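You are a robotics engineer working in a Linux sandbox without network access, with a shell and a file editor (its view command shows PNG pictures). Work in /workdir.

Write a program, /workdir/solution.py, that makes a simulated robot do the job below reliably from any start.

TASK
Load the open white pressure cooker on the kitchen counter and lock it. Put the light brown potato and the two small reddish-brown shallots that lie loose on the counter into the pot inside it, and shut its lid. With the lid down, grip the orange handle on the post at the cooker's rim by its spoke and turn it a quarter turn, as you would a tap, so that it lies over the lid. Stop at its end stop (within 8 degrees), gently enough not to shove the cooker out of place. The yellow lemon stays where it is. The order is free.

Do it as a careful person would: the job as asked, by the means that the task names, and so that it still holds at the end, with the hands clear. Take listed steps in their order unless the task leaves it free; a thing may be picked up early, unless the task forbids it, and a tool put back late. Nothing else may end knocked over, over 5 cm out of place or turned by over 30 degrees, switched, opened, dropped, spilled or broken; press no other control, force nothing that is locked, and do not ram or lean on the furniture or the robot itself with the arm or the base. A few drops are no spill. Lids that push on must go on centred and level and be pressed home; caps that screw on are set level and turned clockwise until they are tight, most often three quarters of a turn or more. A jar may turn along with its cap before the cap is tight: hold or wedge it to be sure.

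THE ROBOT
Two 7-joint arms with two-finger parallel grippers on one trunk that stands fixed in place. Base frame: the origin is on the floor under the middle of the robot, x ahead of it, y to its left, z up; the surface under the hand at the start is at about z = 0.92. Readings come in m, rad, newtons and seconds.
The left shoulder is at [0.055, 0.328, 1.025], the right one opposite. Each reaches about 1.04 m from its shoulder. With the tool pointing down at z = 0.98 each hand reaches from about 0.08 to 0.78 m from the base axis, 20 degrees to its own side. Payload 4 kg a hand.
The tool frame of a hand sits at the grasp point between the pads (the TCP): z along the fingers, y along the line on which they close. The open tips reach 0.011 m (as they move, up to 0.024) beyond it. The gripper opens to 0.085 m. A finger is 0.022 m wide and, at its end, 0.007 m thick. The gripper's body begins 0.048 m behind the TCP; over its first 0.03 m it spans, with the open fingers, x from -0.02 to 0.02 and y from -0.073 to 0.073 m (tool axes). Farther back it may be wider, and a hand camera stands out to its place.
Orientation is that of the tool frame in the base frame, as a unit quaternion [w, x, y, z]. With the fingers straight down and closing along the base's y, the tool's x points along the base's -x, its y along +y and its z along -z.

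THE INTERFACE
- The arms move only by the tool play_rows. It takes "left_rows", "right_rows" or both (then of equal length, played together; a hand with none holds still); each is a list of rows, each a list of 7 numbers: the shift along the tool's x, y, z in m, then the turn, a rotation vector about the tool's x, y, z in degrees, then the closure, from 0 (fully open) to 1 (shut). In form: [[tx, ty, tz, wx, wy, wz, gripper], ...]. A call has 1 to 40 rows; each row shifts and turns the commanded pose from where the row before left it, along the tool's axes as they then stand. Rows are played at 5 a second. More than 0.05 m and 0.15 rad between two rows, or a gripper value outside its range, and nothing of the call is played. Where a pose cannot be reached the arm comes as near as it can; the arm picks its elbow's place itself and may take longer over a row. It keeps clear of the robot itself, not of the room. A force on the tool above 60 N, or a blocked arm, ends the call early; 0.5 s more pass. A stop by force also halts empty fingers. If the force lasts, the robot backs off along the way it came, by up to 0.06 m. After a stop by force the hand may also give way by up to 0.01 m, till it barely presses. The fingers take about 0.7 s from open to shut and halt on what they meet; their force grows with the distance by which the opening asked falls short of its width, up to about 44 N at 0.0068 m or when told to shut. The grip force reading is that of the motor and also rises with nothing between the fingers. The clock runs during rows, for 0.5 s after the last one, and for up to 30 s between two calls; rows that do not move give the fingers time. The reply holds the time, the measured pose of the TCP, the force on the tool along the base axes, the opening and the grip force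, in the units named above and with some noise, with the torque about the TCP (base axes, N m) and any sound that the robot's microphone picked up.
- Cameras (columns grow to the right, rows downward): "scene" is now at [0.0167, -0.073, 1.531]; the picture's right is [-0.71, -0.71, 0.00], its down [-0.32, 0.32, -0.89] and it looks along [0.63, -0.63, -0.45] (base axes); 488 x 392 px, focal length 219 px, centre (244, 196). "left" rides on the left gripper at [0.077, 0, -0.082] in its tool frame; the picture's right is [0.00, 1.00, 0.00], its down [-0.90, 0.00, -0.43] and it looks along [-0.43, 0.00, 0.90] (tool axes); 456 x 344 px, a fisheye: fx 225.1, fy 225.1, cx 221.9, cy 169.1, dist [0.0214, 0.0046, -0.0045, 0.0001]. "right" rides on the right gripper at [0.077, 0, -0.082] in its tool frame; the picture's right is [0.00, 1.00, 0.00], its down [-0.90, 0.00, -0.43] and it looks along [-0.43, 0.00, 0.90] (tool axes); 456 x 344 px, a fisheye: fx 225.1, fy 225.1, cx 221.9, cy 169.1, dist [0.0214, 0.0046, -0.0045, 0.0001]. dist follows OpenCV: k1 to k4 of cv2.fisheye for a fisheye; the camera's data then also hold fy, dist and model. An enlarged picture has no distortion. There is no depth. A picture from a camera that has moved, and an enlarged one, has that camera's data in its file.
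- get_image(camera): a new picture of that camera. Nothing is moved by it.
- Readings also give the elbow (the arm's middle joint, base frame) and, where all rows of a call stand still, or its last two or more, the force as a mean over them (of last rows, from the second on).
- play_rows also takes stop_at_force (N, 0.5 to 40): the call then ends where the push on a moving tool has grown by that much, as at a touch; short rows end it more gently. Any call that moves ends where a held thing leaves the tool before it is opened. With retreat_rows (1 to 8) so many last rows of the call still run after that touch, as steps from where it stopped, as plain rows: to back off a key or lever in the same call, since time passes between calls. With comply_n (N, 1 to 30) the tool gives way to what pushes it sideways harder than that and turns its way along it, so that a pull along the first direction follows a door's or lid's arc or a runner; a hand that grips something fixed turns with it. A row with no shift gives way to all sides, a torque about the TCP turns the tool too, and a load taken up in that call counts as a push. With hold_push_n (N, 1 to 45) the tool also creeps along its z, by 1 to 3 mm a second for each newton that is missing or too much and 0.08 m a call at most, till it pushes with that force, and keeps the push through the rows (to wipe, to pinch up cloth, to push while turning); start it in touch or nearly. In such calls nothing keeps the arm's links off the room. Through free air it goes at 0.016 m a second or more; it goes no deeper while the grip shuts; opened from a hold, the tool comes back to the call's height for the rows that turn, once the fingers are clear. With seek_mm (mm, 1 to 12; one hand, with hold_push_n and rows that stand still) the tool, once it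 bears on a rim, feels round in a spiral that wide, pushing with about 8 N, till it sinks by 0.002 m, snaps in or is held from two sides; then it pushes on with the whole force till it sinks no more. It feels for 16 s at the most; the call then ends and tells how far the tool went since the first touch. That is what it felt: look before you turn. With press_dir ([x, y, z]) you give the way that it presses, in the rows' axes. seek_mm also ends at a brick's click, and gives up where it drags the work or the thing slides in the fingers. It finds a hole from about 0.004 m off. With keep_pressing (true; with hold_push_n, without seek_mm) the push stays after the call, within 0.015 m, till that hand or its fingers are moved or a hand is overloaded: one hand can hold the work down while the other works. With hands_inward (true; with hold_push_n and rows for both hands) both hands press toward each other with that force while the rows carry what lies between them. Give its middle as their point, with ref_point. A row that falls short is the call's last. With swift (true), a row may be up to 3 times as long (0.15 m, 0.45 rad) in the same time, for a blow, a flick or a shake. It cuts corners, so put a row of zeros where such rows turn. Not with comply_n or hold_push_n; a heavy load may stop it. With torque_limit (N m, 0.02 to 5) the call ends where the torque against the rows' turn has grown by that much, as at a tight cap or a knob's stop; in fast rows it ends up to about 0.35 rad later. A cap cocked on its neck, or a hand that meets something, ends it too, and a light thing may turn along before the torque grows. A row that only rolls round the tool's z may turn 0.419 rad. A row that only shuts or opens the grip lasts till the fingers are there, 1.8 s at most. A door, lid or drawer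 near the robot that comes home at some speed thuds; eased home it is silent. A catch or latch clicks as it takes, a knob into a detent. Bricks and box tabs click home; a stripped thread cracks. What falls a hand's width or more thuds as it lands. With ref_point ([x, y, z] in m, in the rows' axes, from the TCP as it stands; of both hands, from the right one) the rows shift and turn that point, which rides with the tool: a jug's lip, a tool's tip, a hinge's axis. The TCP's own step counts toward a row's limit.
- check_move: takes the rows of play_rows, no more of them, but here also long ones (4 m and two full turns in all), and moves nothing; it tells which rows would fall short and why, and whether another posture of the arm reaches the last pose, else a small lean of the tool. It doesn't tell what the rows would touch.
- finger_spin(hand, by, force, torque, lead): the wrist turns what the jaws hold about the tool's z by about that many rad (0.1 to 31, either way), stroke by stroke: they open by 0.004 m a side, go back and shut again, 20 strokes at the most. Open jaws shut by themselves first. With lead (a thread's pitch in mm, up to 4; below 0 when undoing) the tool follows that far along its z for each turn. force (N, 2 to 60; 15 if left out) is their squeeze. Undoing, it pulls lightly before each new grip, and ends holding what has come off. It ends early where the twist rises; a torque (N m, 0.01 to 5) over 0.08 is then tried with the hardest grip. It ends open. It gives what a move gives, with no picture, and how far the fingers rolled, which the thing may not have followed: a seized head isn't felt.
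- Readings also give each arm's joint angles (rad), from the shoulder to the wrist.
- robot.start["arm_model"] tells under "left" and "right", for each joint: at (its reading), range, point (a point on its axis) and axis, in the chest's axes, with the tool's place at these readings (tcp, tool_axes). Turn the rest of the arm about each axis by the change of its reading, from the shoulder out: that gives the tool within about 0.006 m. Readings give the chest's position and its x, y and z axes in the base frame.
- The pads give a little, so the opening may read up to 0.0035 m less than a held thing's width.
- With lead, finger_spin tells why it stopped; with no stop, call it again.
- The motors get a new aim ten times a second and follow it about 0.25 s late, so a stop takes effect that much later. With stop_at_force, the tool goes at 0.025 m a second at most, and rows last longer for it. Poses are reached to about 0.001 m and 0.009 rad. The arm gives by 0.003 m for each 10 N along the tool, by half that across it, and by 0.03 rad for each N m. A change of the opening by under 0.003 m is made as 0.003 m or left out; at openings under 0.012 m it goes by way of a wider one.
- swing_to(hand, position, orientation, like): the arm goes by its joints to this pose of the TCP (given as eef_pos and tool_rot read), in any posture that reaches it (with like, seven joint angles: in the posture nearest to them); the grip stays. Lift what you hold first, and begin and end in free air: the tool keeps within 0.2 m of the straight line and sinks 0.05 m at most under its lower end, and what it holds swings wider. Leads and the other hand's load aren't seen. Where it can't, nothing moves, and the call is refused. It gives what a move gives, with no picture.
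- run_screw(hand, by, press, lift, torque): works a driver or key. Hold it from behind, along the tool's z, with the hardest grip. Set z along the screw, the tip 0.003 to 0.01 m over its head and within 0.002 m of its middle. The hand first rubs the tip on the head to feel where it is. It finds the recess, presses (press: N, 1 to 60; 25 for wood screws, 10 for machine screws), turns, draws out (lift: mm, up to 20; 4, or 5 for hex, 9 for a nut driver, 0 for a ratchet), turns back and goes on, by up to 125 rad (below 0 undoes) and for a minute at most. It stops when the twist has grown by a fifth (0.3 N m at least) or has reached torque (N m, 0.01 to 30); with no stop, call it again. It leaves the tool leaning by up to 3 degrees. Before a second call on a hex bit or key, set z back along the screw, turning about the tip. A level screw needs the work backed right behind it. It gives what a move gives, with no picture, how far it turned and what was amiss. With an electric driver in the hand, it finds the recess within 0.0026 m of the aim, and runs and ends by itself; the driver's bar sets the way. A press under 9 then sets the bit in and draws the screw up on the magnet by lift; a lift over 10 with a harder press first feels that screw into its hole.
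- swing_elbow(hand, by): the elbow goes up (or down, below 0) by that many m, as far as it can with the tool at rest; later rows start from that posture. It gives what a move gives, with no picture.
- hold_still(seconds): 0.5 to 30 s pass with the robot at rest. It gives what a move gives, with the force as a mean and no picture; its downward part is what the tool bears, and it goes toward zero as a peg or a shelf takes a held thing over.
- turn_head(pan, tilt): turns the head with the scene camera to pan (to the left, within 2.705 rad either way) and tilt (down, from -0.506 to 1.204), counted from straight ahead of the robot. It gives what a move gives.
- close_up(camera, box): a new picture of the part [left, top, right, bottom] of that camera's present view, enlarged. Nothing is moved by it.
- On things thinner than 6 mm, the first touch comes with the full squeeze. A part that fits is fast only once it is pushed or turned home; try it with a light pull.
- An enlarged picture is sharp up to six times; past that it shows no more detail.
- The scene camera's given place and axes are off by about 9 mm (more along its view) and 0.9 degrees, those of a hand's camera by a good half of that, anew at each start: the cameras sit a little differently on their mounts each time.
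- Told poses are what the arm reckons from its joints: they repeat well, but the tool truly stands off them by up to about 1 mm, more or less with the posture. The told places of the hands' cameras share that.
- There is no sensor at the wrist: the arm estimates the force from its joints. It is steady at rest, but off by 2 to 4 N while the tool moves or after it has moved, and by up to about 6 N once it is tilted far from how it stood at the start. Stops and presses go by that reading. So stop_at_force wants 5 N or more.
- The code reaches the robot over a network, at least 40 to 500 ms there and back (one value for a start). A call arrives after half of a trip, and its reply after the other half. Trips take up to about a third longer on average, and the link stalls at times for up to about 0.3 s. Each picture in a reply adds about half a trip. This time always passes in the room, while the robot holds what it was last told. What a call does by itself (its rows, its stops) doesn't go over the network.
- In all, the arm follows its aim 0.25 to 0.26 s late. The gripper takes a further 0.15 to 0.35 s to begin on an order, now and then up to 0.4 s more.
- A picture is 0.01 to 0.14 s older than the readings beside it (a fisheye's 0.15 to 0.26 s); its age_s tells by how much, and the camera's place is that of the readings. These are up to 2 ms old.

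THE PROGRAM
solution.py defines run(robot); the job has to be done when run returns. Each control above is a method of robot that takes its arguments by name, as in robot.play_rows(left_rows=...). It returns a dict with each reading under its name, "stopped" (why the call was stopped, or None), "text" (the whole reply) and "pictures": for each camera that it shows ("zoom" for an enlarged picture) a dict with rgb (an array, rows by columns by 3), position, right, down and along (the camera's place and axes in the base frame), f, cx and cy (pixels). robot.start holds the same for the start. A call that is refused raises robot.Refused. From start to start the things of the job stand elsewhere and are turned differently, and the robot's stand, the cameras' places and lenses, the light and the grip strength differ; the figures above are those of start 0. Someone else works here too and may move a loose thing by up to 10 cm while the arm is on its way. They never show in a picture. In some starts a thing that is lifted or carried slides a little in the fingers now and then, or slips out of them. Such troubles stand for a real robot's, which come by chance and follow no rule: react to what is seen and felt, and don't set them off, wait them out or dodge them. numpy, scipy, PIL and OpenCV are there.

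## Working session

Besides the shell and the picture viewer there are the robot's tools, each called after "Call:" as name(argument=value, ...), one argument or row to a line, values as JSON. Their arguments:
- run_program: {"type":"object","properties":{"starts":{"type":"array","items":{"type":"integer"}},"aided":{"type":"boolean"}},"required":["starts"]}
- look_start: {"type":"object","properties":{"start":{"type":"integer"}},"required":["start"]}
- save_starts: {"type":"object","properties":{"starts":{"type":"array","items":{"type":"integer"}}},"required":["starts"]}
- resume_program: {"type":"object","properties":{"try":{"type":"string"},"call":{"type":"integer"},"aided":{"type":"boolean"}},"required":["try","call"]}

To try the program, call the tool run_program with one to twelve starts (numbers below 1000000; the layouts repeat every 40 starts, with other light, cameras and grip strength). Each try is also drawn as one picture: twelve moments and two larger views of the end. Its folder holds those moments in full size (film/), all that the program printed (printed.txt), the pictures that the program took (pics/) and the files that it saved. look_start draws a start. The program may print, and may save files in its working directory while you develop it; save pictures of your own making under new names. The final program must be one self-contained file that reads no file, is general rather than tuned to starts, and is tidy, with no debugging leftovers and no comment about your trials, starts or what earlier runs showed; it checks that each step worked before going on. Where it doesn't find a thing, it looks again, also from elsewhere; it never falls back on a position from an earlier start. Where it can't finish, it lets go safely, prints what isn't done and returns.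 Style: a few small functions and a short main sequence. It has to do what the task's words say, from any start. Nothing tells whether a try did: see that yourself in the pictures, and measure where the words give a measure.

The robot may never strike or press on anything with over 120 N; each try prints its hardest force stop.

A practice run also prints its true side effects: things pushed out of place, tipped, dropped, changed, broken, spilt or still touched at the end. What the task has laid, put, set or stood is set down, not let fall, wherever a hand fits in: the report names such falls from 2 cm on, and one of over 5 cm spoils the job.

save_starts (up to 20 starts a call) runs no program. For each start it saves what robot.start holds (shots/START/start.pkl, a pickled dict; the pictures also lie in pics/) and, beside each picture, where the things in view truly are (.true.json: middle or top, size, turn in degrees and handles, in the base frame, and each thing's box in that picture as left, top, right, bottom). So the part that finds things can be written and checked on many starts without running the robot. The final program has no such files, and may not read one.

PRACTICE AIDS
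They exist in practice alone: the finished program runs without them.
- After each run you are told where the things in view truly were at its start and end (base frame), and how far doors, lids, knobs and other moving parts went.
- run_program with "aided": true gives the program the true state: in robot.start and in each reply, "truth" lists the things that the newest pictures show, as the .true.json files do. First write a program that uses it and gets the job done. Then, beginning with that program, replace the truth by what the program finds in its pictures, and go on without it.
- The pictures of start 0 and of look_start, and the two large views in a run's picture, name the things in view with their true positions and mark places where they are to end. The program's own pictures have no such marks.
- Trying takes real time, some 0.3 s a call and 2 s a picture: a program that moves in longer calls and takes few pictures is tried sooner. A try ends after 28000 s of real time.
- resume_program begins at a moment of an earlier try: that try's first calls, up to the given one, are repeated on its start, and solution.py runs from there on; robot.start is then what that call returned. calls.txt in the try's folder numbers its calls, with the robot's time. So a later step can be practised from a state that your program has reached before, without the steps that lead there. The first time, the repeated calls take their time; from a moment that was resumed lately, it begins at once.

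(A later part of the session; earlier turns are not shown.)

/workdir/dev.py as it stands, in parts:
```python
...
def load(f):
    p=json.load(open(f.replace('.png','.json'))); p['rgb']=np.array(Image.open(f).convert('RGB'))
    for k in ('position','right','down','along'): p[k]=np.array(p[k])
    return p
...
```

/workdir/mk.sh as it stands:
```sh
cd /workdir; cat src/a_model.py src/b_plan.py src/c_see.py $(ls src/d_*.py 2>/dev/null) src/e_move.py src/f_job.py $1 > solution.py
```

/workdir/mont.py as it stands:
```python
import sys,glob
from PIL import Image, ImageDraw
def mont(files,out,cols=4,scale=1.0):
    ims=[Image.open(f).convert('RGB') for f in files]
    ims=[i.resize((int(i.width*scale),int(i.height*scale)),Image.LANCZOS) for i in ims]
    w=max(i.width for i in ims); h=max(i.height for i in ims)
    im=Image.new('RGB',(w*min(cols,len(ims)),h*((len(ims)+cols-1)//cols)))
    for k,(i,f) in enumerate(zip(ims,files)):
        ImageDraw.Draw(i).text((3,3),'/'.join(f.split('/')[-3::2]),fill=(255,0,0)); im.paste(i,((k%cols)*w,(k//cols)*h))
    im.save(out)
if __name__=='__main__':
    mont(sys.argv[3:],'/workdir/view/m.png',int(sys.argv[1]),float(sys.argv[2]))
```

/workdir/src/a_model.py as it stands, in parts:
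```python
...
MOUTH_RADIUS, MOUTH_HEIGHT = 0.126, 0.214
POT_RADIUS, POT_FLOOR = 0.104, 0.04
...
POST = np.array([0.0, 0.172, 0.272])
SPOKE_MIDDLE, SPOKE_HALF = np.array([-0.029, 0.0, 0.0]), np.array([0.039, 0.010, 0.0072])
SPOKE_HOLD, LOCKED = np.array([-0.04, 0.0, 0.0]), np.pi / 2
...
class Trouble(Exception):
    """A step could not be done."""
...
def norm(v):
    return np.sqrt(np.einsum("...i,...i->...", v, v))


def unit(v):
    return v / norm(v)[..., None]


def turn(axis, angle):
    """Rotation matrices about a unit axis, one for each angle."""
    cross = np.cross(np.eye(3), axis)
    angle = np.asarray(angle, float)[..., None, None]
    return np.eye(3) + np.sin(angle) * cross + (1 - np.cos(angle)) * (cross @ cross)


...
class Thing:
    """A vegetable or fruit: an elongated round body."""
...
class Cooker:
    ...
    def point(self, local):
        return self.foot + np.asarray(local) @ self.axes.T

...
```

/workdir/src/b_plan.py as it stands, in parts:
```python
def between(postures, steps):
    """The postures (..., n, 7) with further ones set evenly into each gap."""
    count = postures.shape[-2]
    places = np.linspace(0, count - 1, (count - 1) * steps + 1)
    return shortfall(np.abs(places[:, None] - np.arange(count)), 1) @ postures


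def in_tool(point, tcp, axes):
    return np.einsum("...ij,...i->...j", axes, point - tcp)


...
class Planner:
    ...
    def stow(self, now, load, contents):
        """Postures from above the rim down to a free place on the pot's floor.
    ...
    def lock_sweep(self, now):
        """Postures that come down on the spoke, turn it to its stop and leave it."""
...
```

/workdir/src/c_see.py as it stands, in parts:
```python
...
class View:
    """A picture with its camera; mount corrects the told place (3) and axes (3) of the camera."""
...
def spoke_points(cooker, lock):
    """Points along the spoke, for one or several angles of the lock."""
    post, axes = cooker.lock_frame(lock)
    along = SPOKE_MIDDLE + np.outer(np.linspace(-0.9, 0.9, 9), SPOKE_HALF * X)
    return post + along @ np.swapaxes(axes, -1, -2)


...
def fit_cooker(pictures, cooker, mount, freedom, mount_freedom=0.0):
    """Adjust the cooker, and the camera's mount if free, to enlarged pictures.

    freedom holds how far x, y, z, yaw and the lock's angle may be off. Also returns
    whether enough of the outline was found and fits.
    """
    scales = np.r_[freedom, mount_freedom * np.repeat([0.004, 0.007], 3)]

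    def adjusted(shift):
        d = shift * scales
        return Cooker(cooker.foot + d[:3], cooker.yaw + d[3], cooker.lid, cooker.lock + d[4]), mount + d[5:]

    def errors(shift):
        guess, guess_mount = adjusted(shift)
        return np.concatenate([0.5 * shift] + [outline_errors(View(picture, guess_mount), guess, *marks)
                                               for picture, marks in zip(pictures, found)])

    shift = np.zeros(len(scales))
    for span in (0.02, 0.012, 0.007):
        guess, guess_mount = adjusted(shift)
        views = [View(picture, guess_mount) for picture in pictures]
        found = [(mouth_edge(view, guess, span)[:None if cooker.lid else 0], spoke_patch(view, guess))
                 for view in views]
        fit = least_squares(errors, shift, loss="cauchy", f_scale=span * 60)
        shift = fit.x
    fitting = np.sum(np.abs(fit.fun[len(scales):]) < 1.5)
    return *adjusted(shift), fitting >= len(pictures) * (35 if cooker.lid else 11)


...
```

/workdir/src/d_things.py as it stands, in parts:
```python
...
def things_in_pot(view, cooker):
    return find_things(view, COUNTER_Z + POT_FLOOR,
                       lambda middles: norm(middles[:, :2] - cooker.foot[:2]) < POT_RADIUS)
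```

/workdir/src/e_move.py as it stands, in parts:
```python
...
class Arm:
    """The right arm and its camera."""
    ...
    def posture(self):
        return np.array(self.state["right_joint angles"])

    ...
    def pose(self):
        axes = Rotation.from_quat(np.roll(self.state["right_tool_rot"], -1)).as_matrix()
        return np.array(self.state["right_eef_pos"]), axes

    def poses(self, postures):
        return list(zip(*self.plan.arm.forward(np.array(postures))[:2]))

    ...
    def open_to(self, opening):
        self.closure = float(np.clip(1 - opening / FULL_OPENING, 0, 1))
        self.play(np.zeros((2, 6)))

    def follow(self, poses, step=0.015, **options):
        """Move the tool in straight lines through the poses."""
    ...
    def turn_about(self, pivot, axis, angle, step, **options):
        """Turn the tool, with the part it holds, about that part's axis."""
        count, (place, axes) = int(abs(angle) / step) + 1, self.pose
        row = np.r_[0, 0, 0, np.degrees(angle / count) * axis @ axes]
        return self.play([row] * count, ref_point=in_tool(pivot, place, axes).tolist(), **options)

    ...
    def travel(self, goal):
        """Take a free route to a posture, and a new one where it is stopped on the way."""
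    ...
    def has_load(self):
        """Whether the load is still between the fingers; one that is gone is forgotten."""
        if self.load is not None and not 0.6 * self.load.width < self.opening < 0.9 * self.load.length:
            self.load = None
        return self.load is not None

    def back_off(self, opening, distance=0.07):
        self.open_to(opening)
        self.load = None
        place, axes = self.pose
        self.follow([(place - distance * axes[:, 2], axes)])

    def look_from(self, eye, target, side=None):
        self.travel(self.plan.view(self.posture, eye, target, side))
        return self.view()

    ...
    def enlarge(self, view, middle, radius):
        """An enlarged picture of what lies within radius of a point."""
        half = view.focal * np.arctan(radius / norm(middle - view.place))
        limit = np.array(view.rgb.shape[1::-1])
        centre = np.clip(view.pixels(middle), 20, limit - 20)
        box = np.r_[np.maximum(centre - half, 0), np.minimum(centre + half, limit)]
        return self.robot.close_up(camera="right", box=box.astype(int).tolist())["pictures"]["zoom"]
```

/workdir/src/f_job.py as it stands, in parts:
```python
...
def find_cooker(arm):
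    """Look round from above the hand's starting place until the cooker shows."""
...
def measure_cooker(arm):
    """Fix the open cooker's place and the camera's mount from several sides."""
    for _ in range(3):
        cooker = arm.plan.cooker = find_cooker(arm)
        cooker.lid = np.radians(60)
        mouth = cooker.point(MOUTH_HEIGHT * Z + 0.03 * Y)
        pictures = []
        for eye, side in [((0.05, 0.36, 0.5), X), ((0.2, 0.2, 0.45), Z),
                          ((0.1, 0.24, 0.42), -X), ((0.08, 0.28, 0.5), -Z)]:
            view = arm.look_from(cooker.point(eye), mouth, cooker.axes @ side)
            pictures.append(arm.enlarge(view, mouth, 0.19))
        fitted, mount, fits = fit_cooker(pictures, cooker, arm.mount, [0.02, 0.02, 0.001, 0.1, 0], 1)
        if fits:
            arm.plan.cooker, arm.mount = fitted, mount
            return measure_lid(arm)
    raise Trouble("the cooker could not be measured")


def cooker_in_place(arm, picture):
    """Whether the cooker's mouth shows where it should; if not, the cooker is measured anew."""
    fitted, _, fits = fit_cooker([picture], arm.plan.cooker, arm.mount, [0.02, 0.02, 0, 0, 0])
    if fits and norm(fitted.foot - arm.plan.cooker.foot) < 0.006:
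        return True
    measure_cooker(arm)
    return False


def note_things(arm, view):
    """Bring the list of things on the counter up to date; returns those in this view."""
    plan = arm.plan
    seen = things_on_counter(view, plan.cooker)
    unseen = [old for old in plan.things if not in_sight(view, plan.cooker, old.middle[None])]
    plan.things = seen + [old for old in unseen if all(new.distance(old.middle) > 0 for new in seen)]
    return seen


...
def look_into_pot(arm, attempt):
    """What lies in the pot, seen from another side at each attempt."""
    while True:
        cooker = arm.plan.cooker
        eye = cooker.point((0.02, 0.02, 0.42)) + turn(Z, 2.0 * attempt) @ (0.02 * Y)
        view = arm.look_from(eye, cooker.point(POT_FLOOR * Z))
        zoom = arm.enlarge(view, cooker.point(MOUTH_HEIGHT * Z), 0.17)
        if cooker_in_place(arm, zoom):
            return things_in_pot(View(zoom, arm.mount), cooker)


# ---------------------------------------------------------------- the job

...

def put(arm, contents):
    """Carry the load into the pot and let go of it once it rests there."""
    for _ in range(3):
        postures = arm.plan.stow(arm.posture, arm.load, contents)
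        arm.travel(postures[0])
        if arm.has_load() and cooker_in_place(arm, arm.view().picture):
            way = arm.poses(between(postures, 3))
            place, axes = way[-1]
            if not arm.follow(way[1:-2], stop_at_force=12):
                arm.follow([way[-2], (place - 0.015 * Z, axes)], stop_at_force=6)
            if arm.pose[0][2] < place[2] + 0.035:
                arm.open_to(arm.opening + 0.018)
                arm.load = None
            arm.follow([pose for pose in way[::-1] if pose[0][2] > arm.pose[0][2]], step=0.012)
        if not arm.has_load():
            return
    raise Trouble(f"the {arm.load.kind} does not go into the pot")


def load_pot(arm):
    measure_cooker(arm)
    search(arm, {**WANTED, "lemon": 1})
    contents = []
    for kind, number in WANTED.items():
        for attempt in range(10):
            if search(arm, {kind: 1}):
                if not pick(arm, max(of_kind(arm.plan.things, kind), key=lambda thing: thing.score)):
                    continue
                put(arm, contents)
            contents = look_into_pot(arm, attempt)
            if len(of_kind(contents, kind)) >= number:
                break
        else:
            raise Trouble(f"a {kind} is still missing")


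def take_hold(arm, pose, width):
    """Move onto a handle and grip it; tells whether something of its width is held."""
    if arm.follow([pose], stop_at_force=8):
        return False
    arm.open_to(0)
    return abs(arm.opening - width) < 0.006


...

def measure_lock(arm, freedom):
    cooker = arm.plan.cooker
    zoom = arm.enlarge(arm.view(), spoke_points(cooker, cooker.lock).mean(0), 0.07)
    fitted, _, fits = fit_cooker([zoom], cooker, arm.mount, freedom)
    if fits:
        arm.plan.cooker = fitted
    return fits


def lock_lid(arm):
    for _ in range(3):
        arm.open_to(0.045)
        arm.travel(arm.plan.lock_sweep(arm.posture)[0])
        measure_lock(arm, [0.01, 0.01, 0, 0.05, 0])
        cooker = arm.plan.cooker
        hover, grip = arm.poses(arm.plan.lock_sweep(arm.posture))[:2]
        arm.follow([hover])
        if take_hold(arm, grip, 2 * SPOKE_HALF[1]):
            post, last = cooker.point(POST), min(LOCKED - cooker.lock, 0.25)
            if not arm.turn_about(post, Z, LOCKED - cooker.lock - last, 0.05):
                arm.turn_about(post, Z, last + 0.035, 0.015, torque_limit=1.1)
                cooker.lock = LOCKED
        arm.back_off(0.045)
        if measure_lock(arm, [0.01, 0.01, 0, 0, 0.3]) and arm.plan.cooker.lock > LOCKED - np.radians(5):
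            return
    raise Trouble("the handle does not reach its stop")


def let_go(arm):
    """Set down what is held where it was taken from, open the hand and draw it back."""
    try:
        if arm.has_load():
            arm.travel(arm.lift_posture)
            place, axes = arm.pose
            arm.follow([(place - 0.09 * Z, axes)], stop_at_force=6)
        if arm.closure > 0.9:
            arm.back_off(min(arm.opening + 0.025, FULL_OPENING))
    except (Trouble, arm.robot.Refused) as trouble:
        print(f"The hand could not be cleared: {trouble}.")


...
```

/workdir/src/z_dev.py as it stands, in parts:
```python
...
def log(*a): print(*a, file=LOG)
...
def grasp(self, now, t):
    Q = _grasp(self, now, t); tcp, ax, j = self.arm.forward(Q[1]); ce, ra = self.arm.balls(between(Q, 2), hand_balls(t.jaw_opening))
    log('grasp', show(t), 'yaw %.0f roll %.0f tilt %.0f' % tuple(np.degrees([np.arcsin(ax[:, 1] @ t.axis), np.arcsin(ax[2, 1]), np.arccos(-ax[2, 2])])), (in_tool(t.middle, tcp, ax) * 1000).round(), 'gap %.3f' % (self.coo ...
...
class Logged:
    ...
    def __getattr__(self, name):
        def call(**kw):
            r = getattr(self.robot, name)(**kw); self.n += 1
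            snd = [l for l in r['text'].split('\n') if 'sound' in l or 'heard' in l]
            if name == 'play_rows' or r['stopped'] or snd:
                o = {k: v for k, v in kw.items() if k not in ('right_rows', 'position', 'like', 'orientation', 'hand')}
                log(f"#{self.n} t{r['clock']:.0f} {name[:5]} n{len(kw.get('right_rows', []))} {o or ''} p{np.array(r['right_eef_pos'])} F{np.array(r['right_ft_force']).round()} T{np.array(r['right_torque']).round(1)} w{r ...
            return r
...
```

Call:
run_program(
  starts=[2,31,13,4],
)

```text
start 2: the program ran to its end; ended at 408 s after 184 calls; force stops 0; side effects: none; picture: runs/014_start2/film.png
truly, at the start (base frame, m): potato middle [0.939, -0.372, 0.942], turned 94.0 degrees; cooker pot middle [0.672, -0.672, 1.041], turned 135.0 degrees; shallot middle [0.457, -0.386, 0.934], turned -106.0 degrees; shallot middle [0.713, -0.138, 0.934], turned 156.0 degrees; pressure cooker lid middle [0.597, -0.747, 1.304], turned to 64.9 degrees (shut 0.0, open 85.0); pressure cooker lid lock middle [0.536, -0.565, 1.183], turned to 0.0 degrees (shut 0.0, open 90.0)
truly, at the end (base frame, m): cooker pot middle [0.672, -0.672, 1.041], turned 135.0 degrees; shallot middle [0.457, -0.386, 0.934], turned -106.0 degrees; shallot middle [0.696, -0.133, 0.933], turned 153.0 degrees; pressure cooker lid middle [0.597, -0.747, 1.304], turned to 64.9 degrees (shut 0.0, open 85.0); pressure cooker lid lock middle [0.536, -0.565, 1.183], turned to 0.0 degrees (shut 0.0, open 90.0); lemon middle [0.792, -0.188, 0.944]; food tin middle [0.796, -0.284, 0.681], turned -138.0 degrees; pressure cooker programme dial middle [0.803, -0.54, 1.045], turned to 0.0 degrees (shut 0.0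, open 210.0)
truly, parts that move: pressure cooker lid turns from 0 (shut) to 85 (open) degrees: 64.9 at the start, 64.9 to 64.9 on the way, 64.9 at the end; pressure cooker lid lock turns from 0 (shut) to 90 (open) degrees: 0 at the start, 0 to 0 on the way, 0 at the end; pressure cooker programme dial turns from 0 (shut) to 210 (open) degrees: 0 at the start, 0 to 0 on the way, 0 at the end; pressure cooker start button slides from 0 (shut) to 2 (open) mm: -0 at the start, -0 to -0 on the way, -0 at the end
Not done: loading the pot, shutting the lid, locking the lid, clearing the hand (the arm cannot go there (it found no way there; nothing moved)).

start 31: the program ran to its end; ended at 378 s after 176 calls; force stops 0; side effects: none; picture: runs/014_start31/film.png
truly, at the start (base frame, m): potato middle [0.809, -0.48, 0.942], turned 47.0 degrees; cooker pot middle [0.566, -0.707, 1.041], turned 135.0 degrees; shallot middle [0.487, -0.345, 0.934], turned -17.0 degrees; shallot middle [0.714, -0.541, 0.934], turned -11.0 degrees; pressure cooker lid middle [0.491, -0.782, 1.304], turned to 64.9 degrees (shut 0.0, open 85.0); pressure cooker lid lock middle [0.429, -0.6, 1.183], turned to 0.0 degrees (shut 0.0, open 90.0); lemon middle [0.686, -0.224, 0.944]; pressure cooker middle [0.563, -0.71, 1.032], turned 135.0 degrees
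truly, at the end (base frame, m): potato middle [0.809, -0.48, 0.942], turned 47.0 degrees; cooker pot middle [0.566, -0.707, 1.041], turned 135.0 degrees; shallot middle [0.487, -0.345, 0.934], turned -17.0 degrees; shallot middle [0.729, -0.499, 0.933], turned -37.0 degrees; pressure cooker lid middle [0.491, -0.782, 1.304], turned to 64.9 degrees (shut 0.0, open 85.0); pressure cooker lid lock middle [0.429, -0.6, 1.183], turned to 0.0 degrees (shut 0.0, open 90.0); pressure cooker start button middle [0.688, -0.584, 0.998], slid to -0.0 (shut 0.0, open 0.002); pressure cooker programme dial middle [0.697, -0.576, 1.045], turned to 0.0 degrees (shut 0.0, open 210.0); lemon middle [0.686, -0.224, 0.944]; pressure cooker middle [0.563, -0.71, 1.032], turned 135.0 degrees
truly, parts that move: pressure cooker lid turns from 0 (shut) to 85 (open) degrees: 64.9 at the start, 64.9 to 64.9 on the way, 64.9 at the end; pressure cooker lid lock turns from 0 (shut) to 90 (open) degrees: 0 at the start, 0 to 0 on the way, 0 at the end; pressure cooker programme dial turns from 0 (shut) to 210 (open) degrees: 0 at the start, 0 to 0 on the way, 0 at the end; pressure cooker start button slides from 0 (shut) to 2 (open) mm: -0 at the start, -0 to -0 on the way, -0 at the end
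Not done: loading the pot, shutting the lid, locking the lid, clearing the hand (the shallot does not go into the pot).

start 13: the program ran to its end; ended at 600 s after 250 calls; force stops 0; side effects: none; picture: runs/014_start13/film.png
truly, at the start (base frame, m): potato middle [0.755, -0.308, 0.942], turned -161.0 degrees; cooker pot middle [0.601, -0.672, 1.041], turned 135.0 degrees; shallot middle [0.48, -0.253, 0.934], turned -137.0 degrees; shallot middle [0.673, -0.142, 0.934], turned 41.0 degrees; pressure cooker lid middle [0.526, -0.747, 1.304], turned to 64.9 degrees (shut 0.0, open 85.0); pressure cooker lid lock middle [0.465, -0.565, 1.183], turned to 0.0 degrees (shut 0.0, open 90.0); pressure cooker middle [0.598, -0.675, 1.032], turned 135.0 degrees; lemon middle [0.721, -0.188, 0.944]
truly, at the end (base frame, m): potato middle [0.586, -0.663, 0.981], turned 114.0 degrees; shallot middle [0.554, -0.716, 0.972], turned 168.0 degrees; shallot middle [0.636, -0.712, 0.972], turned -82.0 degrees; pressure cooker lid middle [0.602, -0.671, 1.161], turned to -0.0 degrees (shut 0.0, open 85.0); pressure cooker lid lock middle [0.494, -0.565, 1.183], turned to 90.0 degrees (shut 0.0, open 90.0); pressure cooker steam valve middle [0.594, -0.693, 1.199], slid to 0.0 (shut 0.0, open 0.02); rum bottle middle [0.141, -0.742, 1.496], turned 135.0 degrees
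truly, parts that move: pressure cooker lid turns from 0 (shut) to 85 (open) degrees: 64.9 at the start, -0 to 64.9 on the way, -0 at the end; pressure cooker lid lock turns from 0 (shut) to 90 (open) degrees: 0 at the start, 0 to 90 on the way, 90 at the end; pressure cooker programme dial turns from 0 (shut) to 210 (open) degrees: 0 at the start, 0 to 0 on the way, 0 at the end; pressure cooker start button slides from 0 (shut) to 2 (open) mm: -0 at the start, -0 to -0 on the way, -0 at the end; pressure cooker steam valve slides from 0 (shut) to 20 (open) mm: 0 at the start, 0 to 0 on the way, 0 at the end
The cooker is loaded, shut and locked.

start 4: the program ran to its end; ended at 400 s after 160 calls; force stops 0; side effects: none; picture: runs/014_start4/film.png
truly, at the start (base frame, m): potato middle [0.899, -0.287, 0.942], turned 96.0 degrees; cooker pot middle [0.601, -0.672, 1.041], turned 135.0 degrees; shallot middle [0.656, -0.215, 0.934], turned -7.0 degrees; shallot middle [0.47, -0.444, 0.934], turned -17.0 degrees; pressure cooker lid middle [0.526, -0.747, 1.304], turned to 64.9 degrees (shut 0.0, open 85.0); pressure cooker lid lock middle [0.465, -0.565, 1.183], turned to 0.0 degrees (shut 0.0, open 90.0); pressure cooker middle [0.598, -0.675, 1.032], turned 135.0 degrees; lemon middle [0.721, -0.188, 0.944]
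truly, at the end (base frame, m): shallot middle [0.642, -0.718, 0.973], turned -90.0 degrees; pressure cooker lid middle [0.602, -0.671, 1.161], turned to -0.0 degrees (shut 0.0, open 85.0); pressure cooker lid lock middle [0.494, -0.565, 1.183], turned to 90.0 degrees (shut 0.0, open 90.0); pressure cooker steam valve middle [0.594, -0.693, 1.199], slid to 0.0 (shut 0.0, open 0.02); rum bottle middle [0.141, -0.742, 1.496], turned 135.0 degrees
truly, parts that move: pressure cooker lid turns from 0 (shut) to 85 (open) degrees: 64.9 at the start, -0 to 64.9 on the way, -0 at the end; pressure cooker lid lock turns from 0 (shut) to 90 (open) degrees: 0 at the start, 0 to 90 on the way, 90 at the end; pressure cooker programme dial turns from 0 (shut) to 210 (open) degrees: 0 at the start, 0 to 0 on the way, 0 at the end; pressure cooker start button slides from 0 (shut) to 2 (open) mm: -0 at the start, -0 to -0 on the way, -0 at the end; kitchen tap lever turns from 0 (shut) to 45 (open) degrees: 0 at the start, 0 to 0 on the way, 0 at the end; pressure cooker steam valve slides from 0 (shut) to 20 (open) mm: 0 at the start, 0 to 0 on the way, 0 at the end
The cooker is loaded, shut and locked.
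```

```bash
cd /workdir; cat > lg.sh <<'E'
# condensed log: sh lg.sh RUN
grep -v 'n2  p\|n1  p' runs/$1/log.txt | sed 's/\[[ -]0\.0[0-9 .e-]*\] True/OK/; s/stopped in row \([0-9]*\) (right hand): the force on the tool changed.*/TOUCH r\1/; s/ play_//; s/stop_at_force/saf/; s/ T\[[^]]*\]//; s/things_on_counter/counter/' | cut -c1-200
E
sh lg.sh 014_start2; echo; sh lg.sh 014_start31
```

```text
spot_cooker -> C(0.6600,-0.6720,0.9200,yaw 45.00,lid 0.00,lock 0.00)
fit_cooker -> C(0.6703,-0.6721,0.9215,yaw 45.34,lid 60.00,lock 0.00) OK
lid_angle -> 1.126 0.770
counter -> sha(0.711,-0.140,150;0.90) sha(0.458,-0.388,71;0.92) lem(0.792,-0.188,129;0.85)
counter -> sha(0.712,-0.139,154;0.95) pot(0.937,-0.374,84;0.94) lem(0.794,-0.189,131;0.87)
grasp sha(0.712,-0.139,154;0.95) yaw -0 roll -0 tilt 10 [-0. -0. 12.] gap 0.296 [ 0.44  0.89  0.28  0.82 -0.1   1.32 -0.7 ]
counter -> sha(0.461,-0.385,71;0.82) sha(0.711,-0.138,156;0.96) lem(0.794,-0.191,131;0.90)
#53 t121 n8 {'saf': 8} p[ 0.7084 -0.1372  0.945 ] F[-2. -1.  2.] w0.0652 
#55 t126 n7  p[ 0.7059 -0.1389  1.0062] F[-1. -0.  0.] w0.0311 
pick -> True
fit_cooker -> C(0.6699,-0.6727,0.9215,yaw 45.34,lid 64.50,lock 0.00) [-0.0022 -0.0005  0.0052 -0.0065 -0.0053 -0.0064] False
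spot_cooker -> C(0.6680,-0.6720,0.9200,yaw 45.00,lid 0.00,lock 0.00)
fit_cooker -> C(0.6704,-0.6726,0.9207,yaw 45.27,lid 60.00,lock 0.00) OK
lid_angle -> 1.130 0.771
fit_cooker -> C(0.6701,-0.6732,0.9207,yaw 45.27,lid 64.75,lock 0.00) [-0.003  -0.0014  0.0051 -0.008  -0.0031 -0.0058] False
spot_cooker -> C(0.6680,-0.6720,0.9200,yaw 45.00,lid 0.00,lock 0.00)
fit_cooker -> C(0.6698,-0.6708,0.9225,yaw 45.30,lid 60.00,lock 0.00) OK
lid_angle -> 1.126 0.765
fit_cooker -> C(0.6692,-0.6729,0.9225,yaw 45.30,lid 64.50,lock 0.00) [-0.0028 -0.001   0.0031 -0.0099 -0.0031 -0.0063] False
spot_cooker -> C(0.6680,-0.6720,0.9200,yaw 45.00,lid 0.00,lock 0.00)
#178 t404 n6 {'saf': 6} p[ 0.706  -0.1395  0.9456] F[-2. -1.  2.] w0.0295 TOUCH r5
#180 t408 n5  p[ 0.6945 -0.1346  1.0147] F[-2.  1.  1.] w0.0544 

spot_cooker -> C(0.5560,-0.7000,0.9200,yaw 45.00,lid 0.00,lock 0.00)
fit_cooker -> C(0.5655,-0.7075,0.9194,yaw 45.30,lid 60.00,lock 0.00) OK
lid_angle -> 1.121 0.758
counter -> sha(0.486,-0.346,156;0.90) pot(0.800,-0.481,28;0.90) lem(0.685,-0.224,131;0.86)
counter -> sha(0.713,-0.538,163;0.90) sha(0.489,-0.344,163;0.88) pot(0.805,-0.477,36;0.95) lem(0.687,-0.224,133;0.91)
grasp sha(0.713,-0.538,163;0.90) yaw 31 roll -7 tilt 64 [-1.  1. 19.] gap 0.009 [ 2.64 -0.83  2.45  1.88  2.13  1.15 -2.46]
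counter -> sha(0.716,-0.540,-13;0.90) pot(0.804,-0.480,36;0.92)
#52 t108 n8 {'saf': 8} p[ 0.7045 -0.5284  0.9437] F[ 2. -2. -2.] w0.0652 
#54 t113 n8  p[ 0.7124 -0.4806  1.0031] F[ 2. -2. -3.] w0.0308 
pick -> True
fit_cooker -> C(0.5666,-0.7085,0.9194,yaw 45.30,lid 64.25,lock 0.00) [ 0.0005 -0.0002  0.0063 -0.006  -0.0025  0.0086] False
spot_cooker -> C(0.5680,-0.7040,0.9200,yaw 48.00,lid 0.00,lock 0.00)
fit_cooker -> C(0.5653,-0.7063,0.9208,yaw 45.52,lid 60.00,lock 0.00) OK
lid_angle -> 1.117 0.766
fit_cooker -> C(0.5659,-0.7063,0.9208,yaw 45.52,lid 64.00,lock 0.00) [ 0.0008  0.0009  0.0053 -0.0054 -0.0023  0.0071] False
spot_cooker -> C(0.5680,-0.7040,0.9200,yaw 48.00,lid 0.00,lock 0.00)
fit_cooker -> C(0.5654,-0.7064,0.9207,yaw 45.46,lid 60.00,lock 0.00) OK
lid_angle -> 1.117 0.763
fit_cooker -> C(0.5662,-0.7069,0.9207,yaw 45.46,lid 64.00,lock 0.00) [ 0.0006  0.0005  0.0055 -0.0061 -0.0018  0.0073] False
spot_cooker -> C(0.5680,-0.7040,0.9200,yaw 45.00,lid 0.00,lock 0.00)
fit_cooker -> C(0.5655,-0.7073,0.9199,yaw 45.26,lid 60.00,lock 0.00) OK
lid_angle -> 1.121 0.768
#174 t374 n6 {'saf': 6} p[ 0.7131 -0.4793  0.9447] F[ 1. -2. -0.] w0.0292 TOUCH r5
#176 t377 n5  p[ 0.6634 -0.4397  0.9742] F[ 2. -1. -2.] w0.0540 
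```

```bash
cd /workdir; sh lg.sh 014_start13 | grep -v '^#'; echo; sh lg.sh 014_start4| grep -v '^#'; tail -22 runs/014_start2/calls.txt | tr '\n' ';'; ls runs/014_start2/pics/*.png | cut -d/ -f4 | tr '\n' ' '
```

```text
spot_cooker -> C(0.5960,-0.6640,0.9200,yaw 45.00,lid 0.00,lock 0.00)
fit_cooker -> C(0.6006,-0.6725,0.9200,yaw 45.24,lid 60.00,lock 0.00) OK
lid_angle -> 1.130 0.705
counter -> sha(0.674,-0.144,47;0.86) sha(0.480,-0.255,41;0.85) pot(0.754,-0.310,9;0.86) lem(0.723,-0.189,137;0.88)
grasp sha(0.674,-0.144,47;0.86) yaw -22 roll 2 tilt 51 [ 1.  0. 18.] gap 0.107 [ 2.66 -0.72  2.16  2.03  2.29  0.43 -1.8 ]
counter -> sha(0.674,-0.141,41;0.92) pot(0.751,-0.301,15;0.91) lem(0.722,-0.189,126;0.92)
pick -> True
fit_cooker -> C(0.6019,-0.6736,0.9200,yaw 45.24,lid 64.75,lock 0.00) [-0.0045 -0.0022  0.0007 -0.007   0.0008  0.0022] False
spot_cooker -> C(0.6000,-0.6760,0.9200,yaw 46.00,lid 0.00,lock 0.00)
fit_cooker -> C(0.6008,-0.6727,0.9199,yaw 45.28,lid 60.00,lock 0.00) OK
lid_angle -> 1.130 0.716
fit_cooker -> C(0.6013,-0.6741,0.9199,yaw 45.28,lid 64.75,lock 0.00) [-0.0046 -0.0021  0.0009 -0.0071  0.0012  0.0021] False
spot_cooker -> C(0.6000,-0.6720,0.9200,yaw 46.00,lid 0.00,lock 0.00)
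fit_cooker -> C(0.6006,-0.6726,0.9199,yaw 45.30,lid 60.00,lock 0.00) OK
lid_angle -> 1.126 0.684
fit_cooker -> C(0.6016,-0.6736,0.9199,yaw 45.30,lid 64.50,lock 0.00) OK
fit_cooker -> C(0.6005,-0.6725,0.9199,yaw 45.30,lid 64.50,lock 0.00) OK
things_in_pot -> sha(0.636,-0.713,96;0.91)
grasp sha(0.480,-0.255,41;0.85) yaw -0 roll -0 tilt 0 [-0. -0. 11.] gap 0.132 [ 2.52 -0.65  1.94  1.75  0.65  1.21 -0.06]
counter -> sha(0.479,-0.255,43;0.75)
pick -> True
fit_cooker -> C(0.6011,-0.6728,0.9199,yaw 45.30,lid 64.50,lock 0.00) OK
fit_cooker -> C(0.6004,-0.6724,0.9199,yaw 45.30,lid 64.50,lock 0.00) OK
things_in_pot -> sha(0.554,-0.716,-9;0.95) sha(0.636,-0.712,96;0.95)
grasp pot(0.751,-0.301,15;0.91) yaw 0 roll -0 tilt 22 [ 0. -0.  3.] gap 0.062 [ 2.63 -0.95  2.05  1.21  0.91  1.04 -0.25]
counter -> pot(0.757,-0.308,11;0.95) lem(0.724,-0.190,122;0.98)
pick -> True
fit_cooker -> C(0.6010,-0.6730,0.9199,yaw 45.30,lid 64.50,lock 0.00) OK
fit_cooker -> C(0.6008,-0.6725,0.9199,yaw 45.30,lid 64.50,lock 0.00) OK
things_in_pot -> sha(0.553,-0.717,-9;0.90) sha(0.636,-0.712,99;0.86) pot(0.589,-0.665,105;0.97)
take_hold -> True
lid_angle -> -0.004 0.541
fit_cooker -> C(0.6022,-0.6711,0.9199,yaw 46.09,lid 0.00,lock 0.00) OK
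take_hold -> True
fit_cooker -> C(0.6036,-0.6708,0.9199,yaw 46.09,lid 0.00,lock 81.05) OK
fit_cooker -> C(0.6038,-0.6708,0.9199,yaw 46.24,lid 0.00,lock 81.05) OK
take_hold -> True
fit_cooker -> C(0.6040,-0.6706,0.9199,yaw 46.24,lid 0.00,lock 88.55) OK

spot_cooker -> C(0.6040,-0.6720,0.9200,yaw 46.00,lid 0.00,lock 0.00)
fit_cooker -> C(0.5989,-0.6714,0.9205,yaw 45.23,lid 60.00,lock 0.00) OK
lid_angle -> 1.126 0.756
counter -> sha(0.654,-0.216,-4;0.83) sha(0.470,-0.445,161;0.92) sha(-0.102,-0.535,45;0.64) pot(0.892,-0.291,88;0.90) lem(0.725,-0.190,120;0.87)
grasp sha(0.470,-0.445,161;0.92) yaw 1 roll 0 tilt 2 [ 0.  0. 12.] gap 0.020 [ 2.42 -0.39  2.6   1.79  0.24  0.99 -0.27]
counter -> sha(0.470,-0.445,161;0.87)
pick -> True
fit_cooker -> C(0.6003,-0.6715,0.9205,yaw 45.23,lid 64.50,lock 0.00) OK
fit_cooker -> C(0.5995,-0.6722,0.9205,yaw 45.23,lid 64.50,lock 0.00) OK
things_in_pot -> sha(0.549,-0.704,-9;0.84)
grasp sha(0.654,-0.216,-4;0.83) yaw 1 roll -0 tilt 18 [-0. -0. 13.] gap 0.074 [ 2.7  -0.96  1.78  1.48  1.2   1.29 -1.03]
counter -> sha(0.654,-0.214,-11;0.98) lem(0.722,-0.190,135;0.88)
pick -> True
fit_cooker -> C(0.6008,-0.6717,0.9205,yaw 45.23,lid 64.50,lock 0.00) OK
fit_cooker -> C(0.5990,-0.6724,0.9205,yaw 45.23,lid 64.50,lock 0.00) OK
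things_in_pot -> sha(0.549,-0.705,-15;0.87) sha(0.625,-0.711,99;0.94)
grasp pot(0.892,-0.291,88;0.90) yaw 23 roll -13 tilt 43 [ 0. -0.  7.] gap 0.019 [ 2.82 -1.21  2.5   0.45 -0.04  1.14 -1.73]
counter -> pot(0.896,-0.298,88;0.96) lem(0.719,-0.172,137;0.96)
pick -> True
fit_cooker -> C(0.6004,-0.6721,0.9205,yaw 45.23,lid 64.50,lock 0.00) OK
fit_cooker -> C(0.5996,-0.6719,0.9205,yaw 45.23,lid 64.50,lock 0.00) OK
things_in_pot -> sha(0.641,-0.718,84;0.93) sha(0.533,-0.717,124;0.87) pot(0.575,-0.692,131;0.96)
take_hold -> True
lid_angle -> -0.004 0.555
fit_cooker -> C(0.6003,-0.6715,0.9205,yaw 45.46,lid 0.00,lock 0.00) OK
take_hold -> True
fit_cooker -> C(0.6012,-0.6712,0.9205,yaw 45.46,lid 0.00,lock 81.78) OK
fit_cooker -> C(0.6008,-0.6720,0.9205,yaw 45.20,lid 0.00,lock 81.78) OK
take_hold -> True
fit_cooker -> C(0.6008,-0.6718,0.9205,yaw 45.20,lid 0.00,lock 89.57) OK
159 360.1 s close_up;160 363.5 s swing_to;161 366.2 s swing_to;162 368.8 s swing_to;163 371.4 s swing_to;164 372.9 s hold_still;165 373.3 s get_image;166 373.8 s close_up;167 377.8 s swing_to;168 379.3 s hold_still;169 379.7 s get_image;170 380.2 s close_up;171 383.4 s swing_to;172 385.4 s swing_to;173 389.7 s swing_to;174 392.3 s swing_to;175 395.5 s swing_to;176 398.0 s swing_to;177 400.6 s swing_to;178 404.4 s play_rows;179 406.1 s play_rows;180 407.9 s play_rows;000_left.png 000_right.png 000_scene.png 005_right.png 016_right.png 017_zoom.png 025_right.png 026_zoom.png 030_right.png 031_zoom.png 039_right.png 040_zoom.png 048_right.png 049_zoom.png 057_right.png 062_right.png 067_right.png 079_right.png 085_right.png 098_right.png 099_zoom.png 106_right.png 107_zoom.png 112_right.png 113_zoom.png 117_right.png 118_zoom.png 125_right.png 126_zoom.png 132_right.png 137_right.png 148_right.png 149_zoom.png 155_right.png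 156_zoom.png 159_right.png 160_zoom.png 165_right.png 166_zoom.png 171_right.png 172_zoom.png 176_right.png 182_right.png 193_right.png 194_zoom.png 201_right.png 202_zoom.png 205_right.png 206_zoom.png 
```

```bash
cd /workdir; tail -22 runs/014_start13/log.txt | cut -c1-190 | head -12; tail -22 runs/014_start4/log.txt | cut -c1-190 | head -12;  python3 mont.py 3 1 runs/014_start2/pics/{079,132,176}_right.png
```

```text
fit_cooker -> C(0.6022,-0.6711,0.9199,yaw 46.09,lid 0.00,lock 0.00) [-0.0043 -0.0018  0.001  -0.0063  0.0007  0.0025] True
#221 t534 play_ n40  p[ 0.4483 -0.5647  1.2605] F[-1.  2. -1.] T[-0.3 -0.2 -0.2] w0.0449 
#222 t535 play_ n2  p[ 0.4482 -0.565   1.2601] F[-0.  2.  1.] T[-0.2 -0.2  0. ] w0.0449 
#223 t538 play_ n4 {'stop_at_force': 8} p[ 0.4505 -0.5761  1.2103] F[-0.  2.  2.] T[-0.2 -0.1 -0.1] w0.0449 
#224 t540 play_ n2  p[ 0.4501 -0.5761  1.2105] F[-0.  2.  3.] T[-0.2 -0.  -0.1] w0.0216 
take_hold -> True
#225 t546 play_ n27 {'ref_point': [-0.0393384847246431, -0.0004506959497334621, 0.01359240689359648]} p[ 0.4971 -0.5851  1.2105] F[ 6. -1.  2.] T[-0.3  0.  -0.2] w0.0216 
#226 t553 play_ n20 {'ref_point': [-0.04046825884250046, 0.0014380471580219497, 0.013087707801499242], 'torque_limit': 1.1} p[ 0.5005 -0.5821  1.2107] F[-6. -4.  1.] T[-0.2  0.2 -0.9] w0.024
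#227 t555 play_ n2  p[ 0.5006 -0.5819  1.2107] F[-1.  0. -0.] T[-0.2 -0.2 -0. ] w0.0449 
#228 t557 play_ n5  p[ 0.4897 -0.5799  1.2786] F[ 0.  2. -0.] T[-0.1 -0.  -0.2] w0.0449 
fit_cooker -> C(0.6036,-0.6708,0.9199,yaw 46.09,lid 0.00,lock 81.05) [-0.0043 -0.0018  0.001  -0.0063  0.0007  0.0025] True
#232 t561 play_ n2  p[ 0.4897 -0.5803  1.2787] F[ 0.  1. -0.] T[-0.2 -0.1 -0.2] w0.0449 
#125 t315 play_ n2  p[ 0.4019 -0.4384  1.2716] F[-2.  0. -1.] T[ 0.  -0.2  0. ] w0.0450 
fit_cooker -> C(0.6003,-0.6715,0.9205,yaw 45.46,lid 0.00,lock 0.00) [-0.0028 -0.0033 -0.0064 -0.003  -0.0054  0.002 ] True
#133 t340 play_ n1  p[ 0.4456 -0.5647  1.2594] F[-2. -0.  1.] T[ 0.1 -0.2  0.1] w0.0450 
#134 t343 play_ n4 {'stop_at_force': 8} p[ 0.4491 -0.5759  1.2118] F[ 0.  0. -1.] T[-0.2  0.2  0.1] w0.0450 
#135 t344 play_ n2  p[ 0.4491 -0.576   1.2115] F[-0.  0. -1.] T[-0.1  0.3  0.1] w0.0217 
take_hold -> True
#136 t351 play_ n27 {'ref_point': [-0.04014807737452852, 0.0004576709050672636, 0.014181019429085522]} p[ 0.4965 -0.5857  1.2117] F[ 3. -3.  0.] T[-0.2  0.  -0.1] w0.0217 
#137 t357 play_ n20 {'ref_point': [-0.041776177875340964, 0.0013283848395243833, 0.013754672097467294], 'torque_limit': 1.1} p[ 0.5005 -0.5824  1.212 ] F[-5. -6.  0.] T[-0.2  0.3 -0.9] w0.02
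#138 t359 play_ n2  p[ 0.5004 -0.5822  1.212 ] F[ 0.  1. -2.] T[-0.2  0.2 -0. ] w0.0450 
#139 t361 play_ n5  p[ 0.49   -0.5791  1.2798] F[-1.  1. -2.] T[-0.1 -0.2 -0.2] w0.0450 
fit_cooker -> C(0.6012,-0.6712,0.9205,yaw 45.46,lid 0.00,lock 81.78) [-0.0028 -0.0033 -0.0064 -0.003  -0.0054  0.002 ] True
#143 t364 play_ n2  p[ 0.4897 -0.5791  1.2802] F[-1.  1. -2.] T[ 0.  -0.1 -0.2] w0.0450 
```

View /workdir/view/m.png

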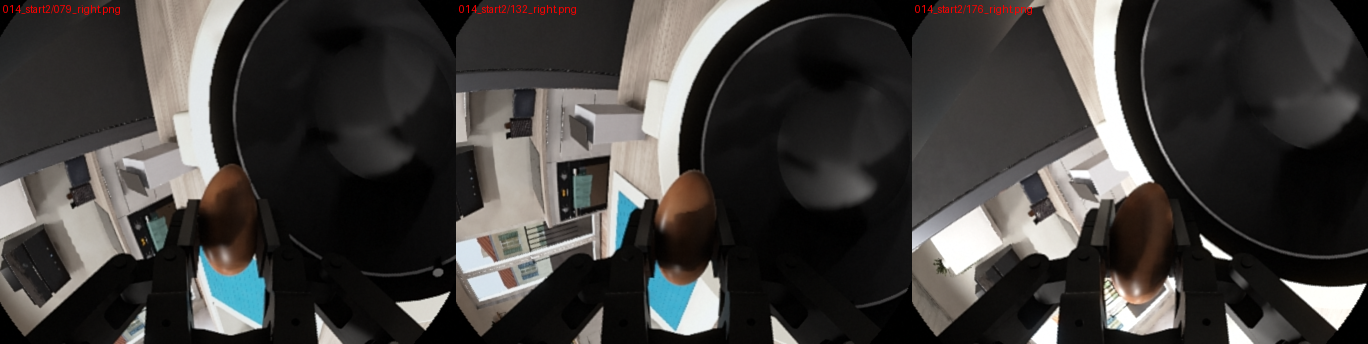

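```bash
cd /workdir; python3 - <<'E'
p='src/c_see.py'; s=open(p).read()
s=s.replace('''    freedom holds how far x, y, z, yaw and the lock's angle may be off. Also returns
    whether enough of the outline was found and fits.''','''    freedom holds how far x, y, z, yaw and the lock's angle may be off. Also returns
    how many points of the outline fit.''')
s=s.replace('''    fitting = np.sum(np.abs(fit.fun[len(scales):]) < 1.5)
    return *adjusted(shift), fitting >= len(pictures) * (35 if cooker.lid else 11)''','''    return *adjusted(shift), np.sum(np.abs(fit.fun[len(scales):]) < 1.5)''')
s=s.replace("to enlarged pictures.","to pictures.")
open(p,'w').write(s)
p='src/f_job.py'; s=open(p).read()
s=s.replace('''fitted, mount, fits = fit_cooker(pictures, cooker, arm.mount, [0.02, 0.02, 0.001, 0.1, 0], 1)
        if fits:''','''fitted, mount, points = fit_cooker(pictures, cooker, arm.mount, [0.02, 0.02, 0.001, 0.1, 0], 1)
        if points > 140:''')
a=s.index("def cooker_in_place"); b=s.index("def note_things")
s=s[:a]+'''def cooker_moved(arm, picture):
    """Whether the cooker's mouth fails to show where it should."""
    fitted, _, points = fit_cooker([picture], arm.plan.cooker, arm.mount, [0.01, 0.01, 0, 0, 0])
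    return points < 8 or norm(fitted.foot - arm.plan.cooker.foot) > 0.007


'''+s[b:]
a=s.index("    while True:\n        cooker = arm.plan.cooker"); b=s.index("# ---------------------------------------------------------------- the job")
s=s[:a]+'''    for _ in range(2):
        cooker = arm.plan.cooker
        eye = cooker.point((0.02, 0.02, 0.42)) + turn(Z, 2.0 * attempt) @ (0.02 * Y)
        view = arm.look_from(eye, cooker.point(POT_FLOOR * Z))
        zoom = arm.enlarge(view, cooker.point(MOUTH_HEIGHT * Z), 0.17)
        if not cooker_moved(arm, zoom):
            return things_in_pot(View(zoom, arm.mount), cooker)
        measure_cooker(arm)
    raise Trouble("the pot cannot be seen into")


'''+s[b:]
a=s.index("def put("); b=s.index("def load_pot(")
s=s[:a]+'''def lower(arm, postures):
    """Go down into the pot, let go once the load rests there, and come back up."""
    way = arm.poses(between(postures, 3))
    place, axes = way[-1]
    if not arm.follow(way[1:-2], stop_at_force=12):
        arm.follow([way[-2], (place - 0.015 * Z, axes)], stop_at_force=6)
    if arm.pose[0][2] < place[2] + 0.035:
        arm.open_to(arm.opening + 0.018)
        arm.load = None
    arm.follow([pose for pose in way[::-1] if pose[0][2] > arm.pose[0][2]], step=0.012)


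def put(arm, contents):
    """Carry the load into the pot, unless it is lost on the way."""
    for attempt in range(3):
        postures = arm.plan.stow(arm.posture, arm.load, contents)
        arm.travel(postures[0])
        if arm.has_load() and (attempt or not cooker_moved(arm, arm.view().picture)):
            lower(arm, postures)
        if arm.has_load():
            measure_cooker(arm)
        if not arm.has_load():
            return
    raise Trouble(f"the {arm.load.kind} does not go into the pot")


'''+s[b:]
a=s.index("def measure_lock("); b=s.index("def let_go(")
s=s[:a]+'''def measure_lock(arm, freedom):
    """Fit the cooker to the spoke as it shows from above; tells whether it was seen."""
    cooker = arm.plan.cooker
    zoom = arm.enlarge(arm.view(), spoke_points(cooker, cooker.lock).mean(0), 0.07)
    fitted, _, points = fit_cooker([zoom], cooker, arm.mount, freedom)
    if points > 10:
        arm.plan.cooker = fitted
    return points > 10


def lock_lid(arm):
    for _ in range(3):
        planned, postures = arm.plan.cooker, arm.plan.lock_sweep(arm.posture)
        arm.open_to(0.045)
        arm.travel(postures[0])
        measure_lock(arm, [0.01, 0.01, 0, 0.02, 0])
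        cooker = arm.plan.cooker
        hover, grip = [(cooker.point(in_tool(place, planned.foot, planned.axes)),
                        cooker.axes @ planned.axes.T @ axes) for place, axes in arm.poses(postures[:2])]
        arm.follow([hover])
        if take_hold(arm, grip, 2 * SPOKE_HALF[1]):
            post, last = cooker.point(POST), min(LOCKED - cooker.lock, 0.25)
            if not arm.turn_about(post, Z, LOCKED - cooker.lock - last, 0.05):
                arm.turn_about(post, Z, last + 0.035, 0.015, torque_limit=1.7)
                cooker.lock = LOCKED
        arm.back_off(0.045)
        if measure_lock(arm, [0.01, 0.01, 0, 0, 0.3]) and arm.plan.cooker.lock > LOCKED - np.radians(4):
            return
    raise Trouble("the handle does not reach its stop")


'''+s[b:]
open(p,'w').write(s)
p='src/z_dev.py'; s=open(p).read()
s=s.replace('''            r = getattr(self.robot, name)(**kw); self.n += 1
''','''            try: r = getattr(self.robot, name)(**kw); self.n += 1; self.last = r
            except self.Refused as e:
                log('REFUSED', name, str(e)[:60], 'from', np.round(self.last['right_joint angles'], 2), 'to', np.round(kw.get('like', 0), 2)); raise
''').replace("('right_rows', 'position',","('right_rows', 'ref_point', 'position',")
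open(p,'w').write(s)
E
sed -i 's/\] True\/OK/\]\/OK/' lg.sh
cat > src/z_t4.py <<'E'


def run(robot):
    arm=Arm(Logged(robot)); P=arm.plan; rng=np.random.default_rng(int(arm.posture[0]*1e4)%1000)
    c=P.cooker=find_cooker(arm); c.lid=np.radians(65); mouth=c.point(MOUTH_HEIGHT*Z+0.03*Y); n=0
    V=[(c.point(e),mouth,c.axes@s) for e,s in [((0.05, 0.36, 0.5), X), ((0.2, 0.2, 0.45), Z),((0.1, 0.24, 0.42), -X), ((0.08, 0.28, 0.5), -Z)]]
    m=c.point((-0.045,0,0.33)); V+=[(m+c.axes@(0.08,0.4,0.1),m,None),(c.point((0.02,0.02,0.42)),c.point(POT_FLOOR*Z),None),(np.array([0.37,-0.28,1.38]),mouth,None)]
    for x,y in [(0.1, 0.3), (0.42, 0.18), (-0.18, 0.28), (0.4, -0.12), (0.25, 0.3), (0.6, 0.25)]:
        t=c.point((x,y,0)); V.append((t+0.42*Z-0.06*unit(t*[1,1,0]),t,None))
    for k in range(60):
        i=rng.integers(len(V)+4)
        try:
            if i<len(V): q=P.view(arm.posture,*V[i])
            else:
                p=c.point((rng.uniform(-0.1,0.45),rng.uniform(0.25,0.38),0.014)); q=P.grasp(arm.posture,Thing('shallot',p,turn(Z,rng.uniform(0,3.14))@X))[0]
            arm.travel(q); log('ok',i,(arm.posture-q).round(2) if np.abs(arm.posture-q).max()>0.1 else '',q.round(2))
        except Trouble as e: log('TROUBLE',i,e,q.round(2))
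E
sh mk.sh "src/z_dev.py src/z_t4.py"; python3 -c "import solution"
```

```text
(no output)
```

Call:
run_program(
  starts=[2,1],
)

```text
start 2: the program ran to its end; ended at 509 s after 155 calls; force stops 0; side effects: none; picture: runs/015_start2/film.png
truly, at the start (base frame, m): potato middle [0.939, -0.372, 0.942], turned 94.0 degrees; cooker pot middle [0.672, -0.672, 1.041], turned 135.0 degrees; shallot middle [0.457, -0.386, 0.934], turned -106.0 degrees; shallot middle [0.713, -0.138, 0.934], turned 156.0 degrees; pressure cooker lid middle [0.597, -0.747, 1.304], turned to 64.9 degrees (shut 0.0, open 85.0); pressure cooker lid lock middle [0.536, -0.565, 1.183], turned to 0.0 degrees (shut 0.0, open 90.0)
truly, at the end (base frame, m): potato middle [0.939, -0.372, 0.942], turned 94.0 degrees; cooker pot middle [0.672, -0.672, 1.041], turned 135.0 degrees; shallot middle [0.457, -0.386, 0.934], turned -106.0 degrees; shallot middle [0.713, -0.138, 0.934], turned 156.0 degrees; pressure cooker lid middle [0.597, -0.747, 1.304], turned to 64.9 degrees (shut 0.0, open 85.0); pressure cooker lid lock middle [0.536, -0.565, 1.183], turned to 0.0 degrees (shut 0.0, open 90.0); pressure cooker middle [0.669, -0.675, 1.032], turned 135.0 degrees
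truly, parts that move: pressure cooker lid turns from 0 (shut) to 85 (open) degrees: 64.9 at the start, 64.9 to 64.9 on the way, 64.9 at the end; pressure cooker lid lock turns from 0 (shut) to 90 (open) degrees: 0 at the start, 0 to 0 on the way, 0 at the end; stick vacuum power switch slides from 0 (shut) to 14 (open) mm: 0 at the start, 0 to 0 on the way, 0 at the end

start 1: the program ran to its end; ended at 387 s after 120 calls; force stops 0; side effects: none; picture: runs/015_start1/film.png
truly, at the start (base frame, m): potato middle [0.693, -0.402, 0.942], turned 55.0 degrees; cooker pot middle [0.601, -0.742, 1.041], turned 135.0 degrees; shallot middle [0.52, -0.344, 0.934], turned -103.0 degrees; shallot middle [0.62, -0.179, 0.934], turned -122.0 degrees; pressure cooker lid middle [0.526, -0.818, 1.304], turned to 64.9 degrees (shut 0.0, open 85.0); pressure cooker lid lock middle [0.465, -0.635, 1.183], turned to 0.0 degrees (shut 0.0, open 90.0); lemon middle [0.721, -0.259, 0.944]
truly, at the end (base frame, m): potato middle [0.693, -0.402, 0.942], turned 55.0 degrees; cooker pot middle [0.601, -0.742, 1.041], turned 135.0 degrees; shallot middle [0.52, -0.344, 0.934], turned -103.0 degrees; shallot middle [0.62, -0.179, 0.934], turned -122.0 degrees; pressure cooker lid middle [0.526, -0.818, 1.304], turned to 64.9 degrees (shut 0.0, open 85.0); pressure cooker lid lock middle [0.465, -0.635, 1.183], turned to 0.0 degrees (shut 0.0, open 90.0); rum bottle middle [0.141, -0.813, 1.496], turned 135.0 degrees
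truly, parts that move: pressure cooker lid turns from 0 (shut) to 85 (open) degrees: 64.9 at the start, 64.9 to 64.9 on the way, 64.9 at the end; pressure cooker lid lock turns from 0 (shut) to 90 (open) degrees: 0 at the start, 0 to 0 on the way, 0 at the end; pressure cooker programme dial turns from 0 (shut) to 210 (open) degrees: 0 at the start, 0 to 0 on the way, 0 at the end; stick vacuum power switch slides from 0 (shut) to 14 (open) mm: 0 at the start, 0 to 0 on the way, 0 at the end
```

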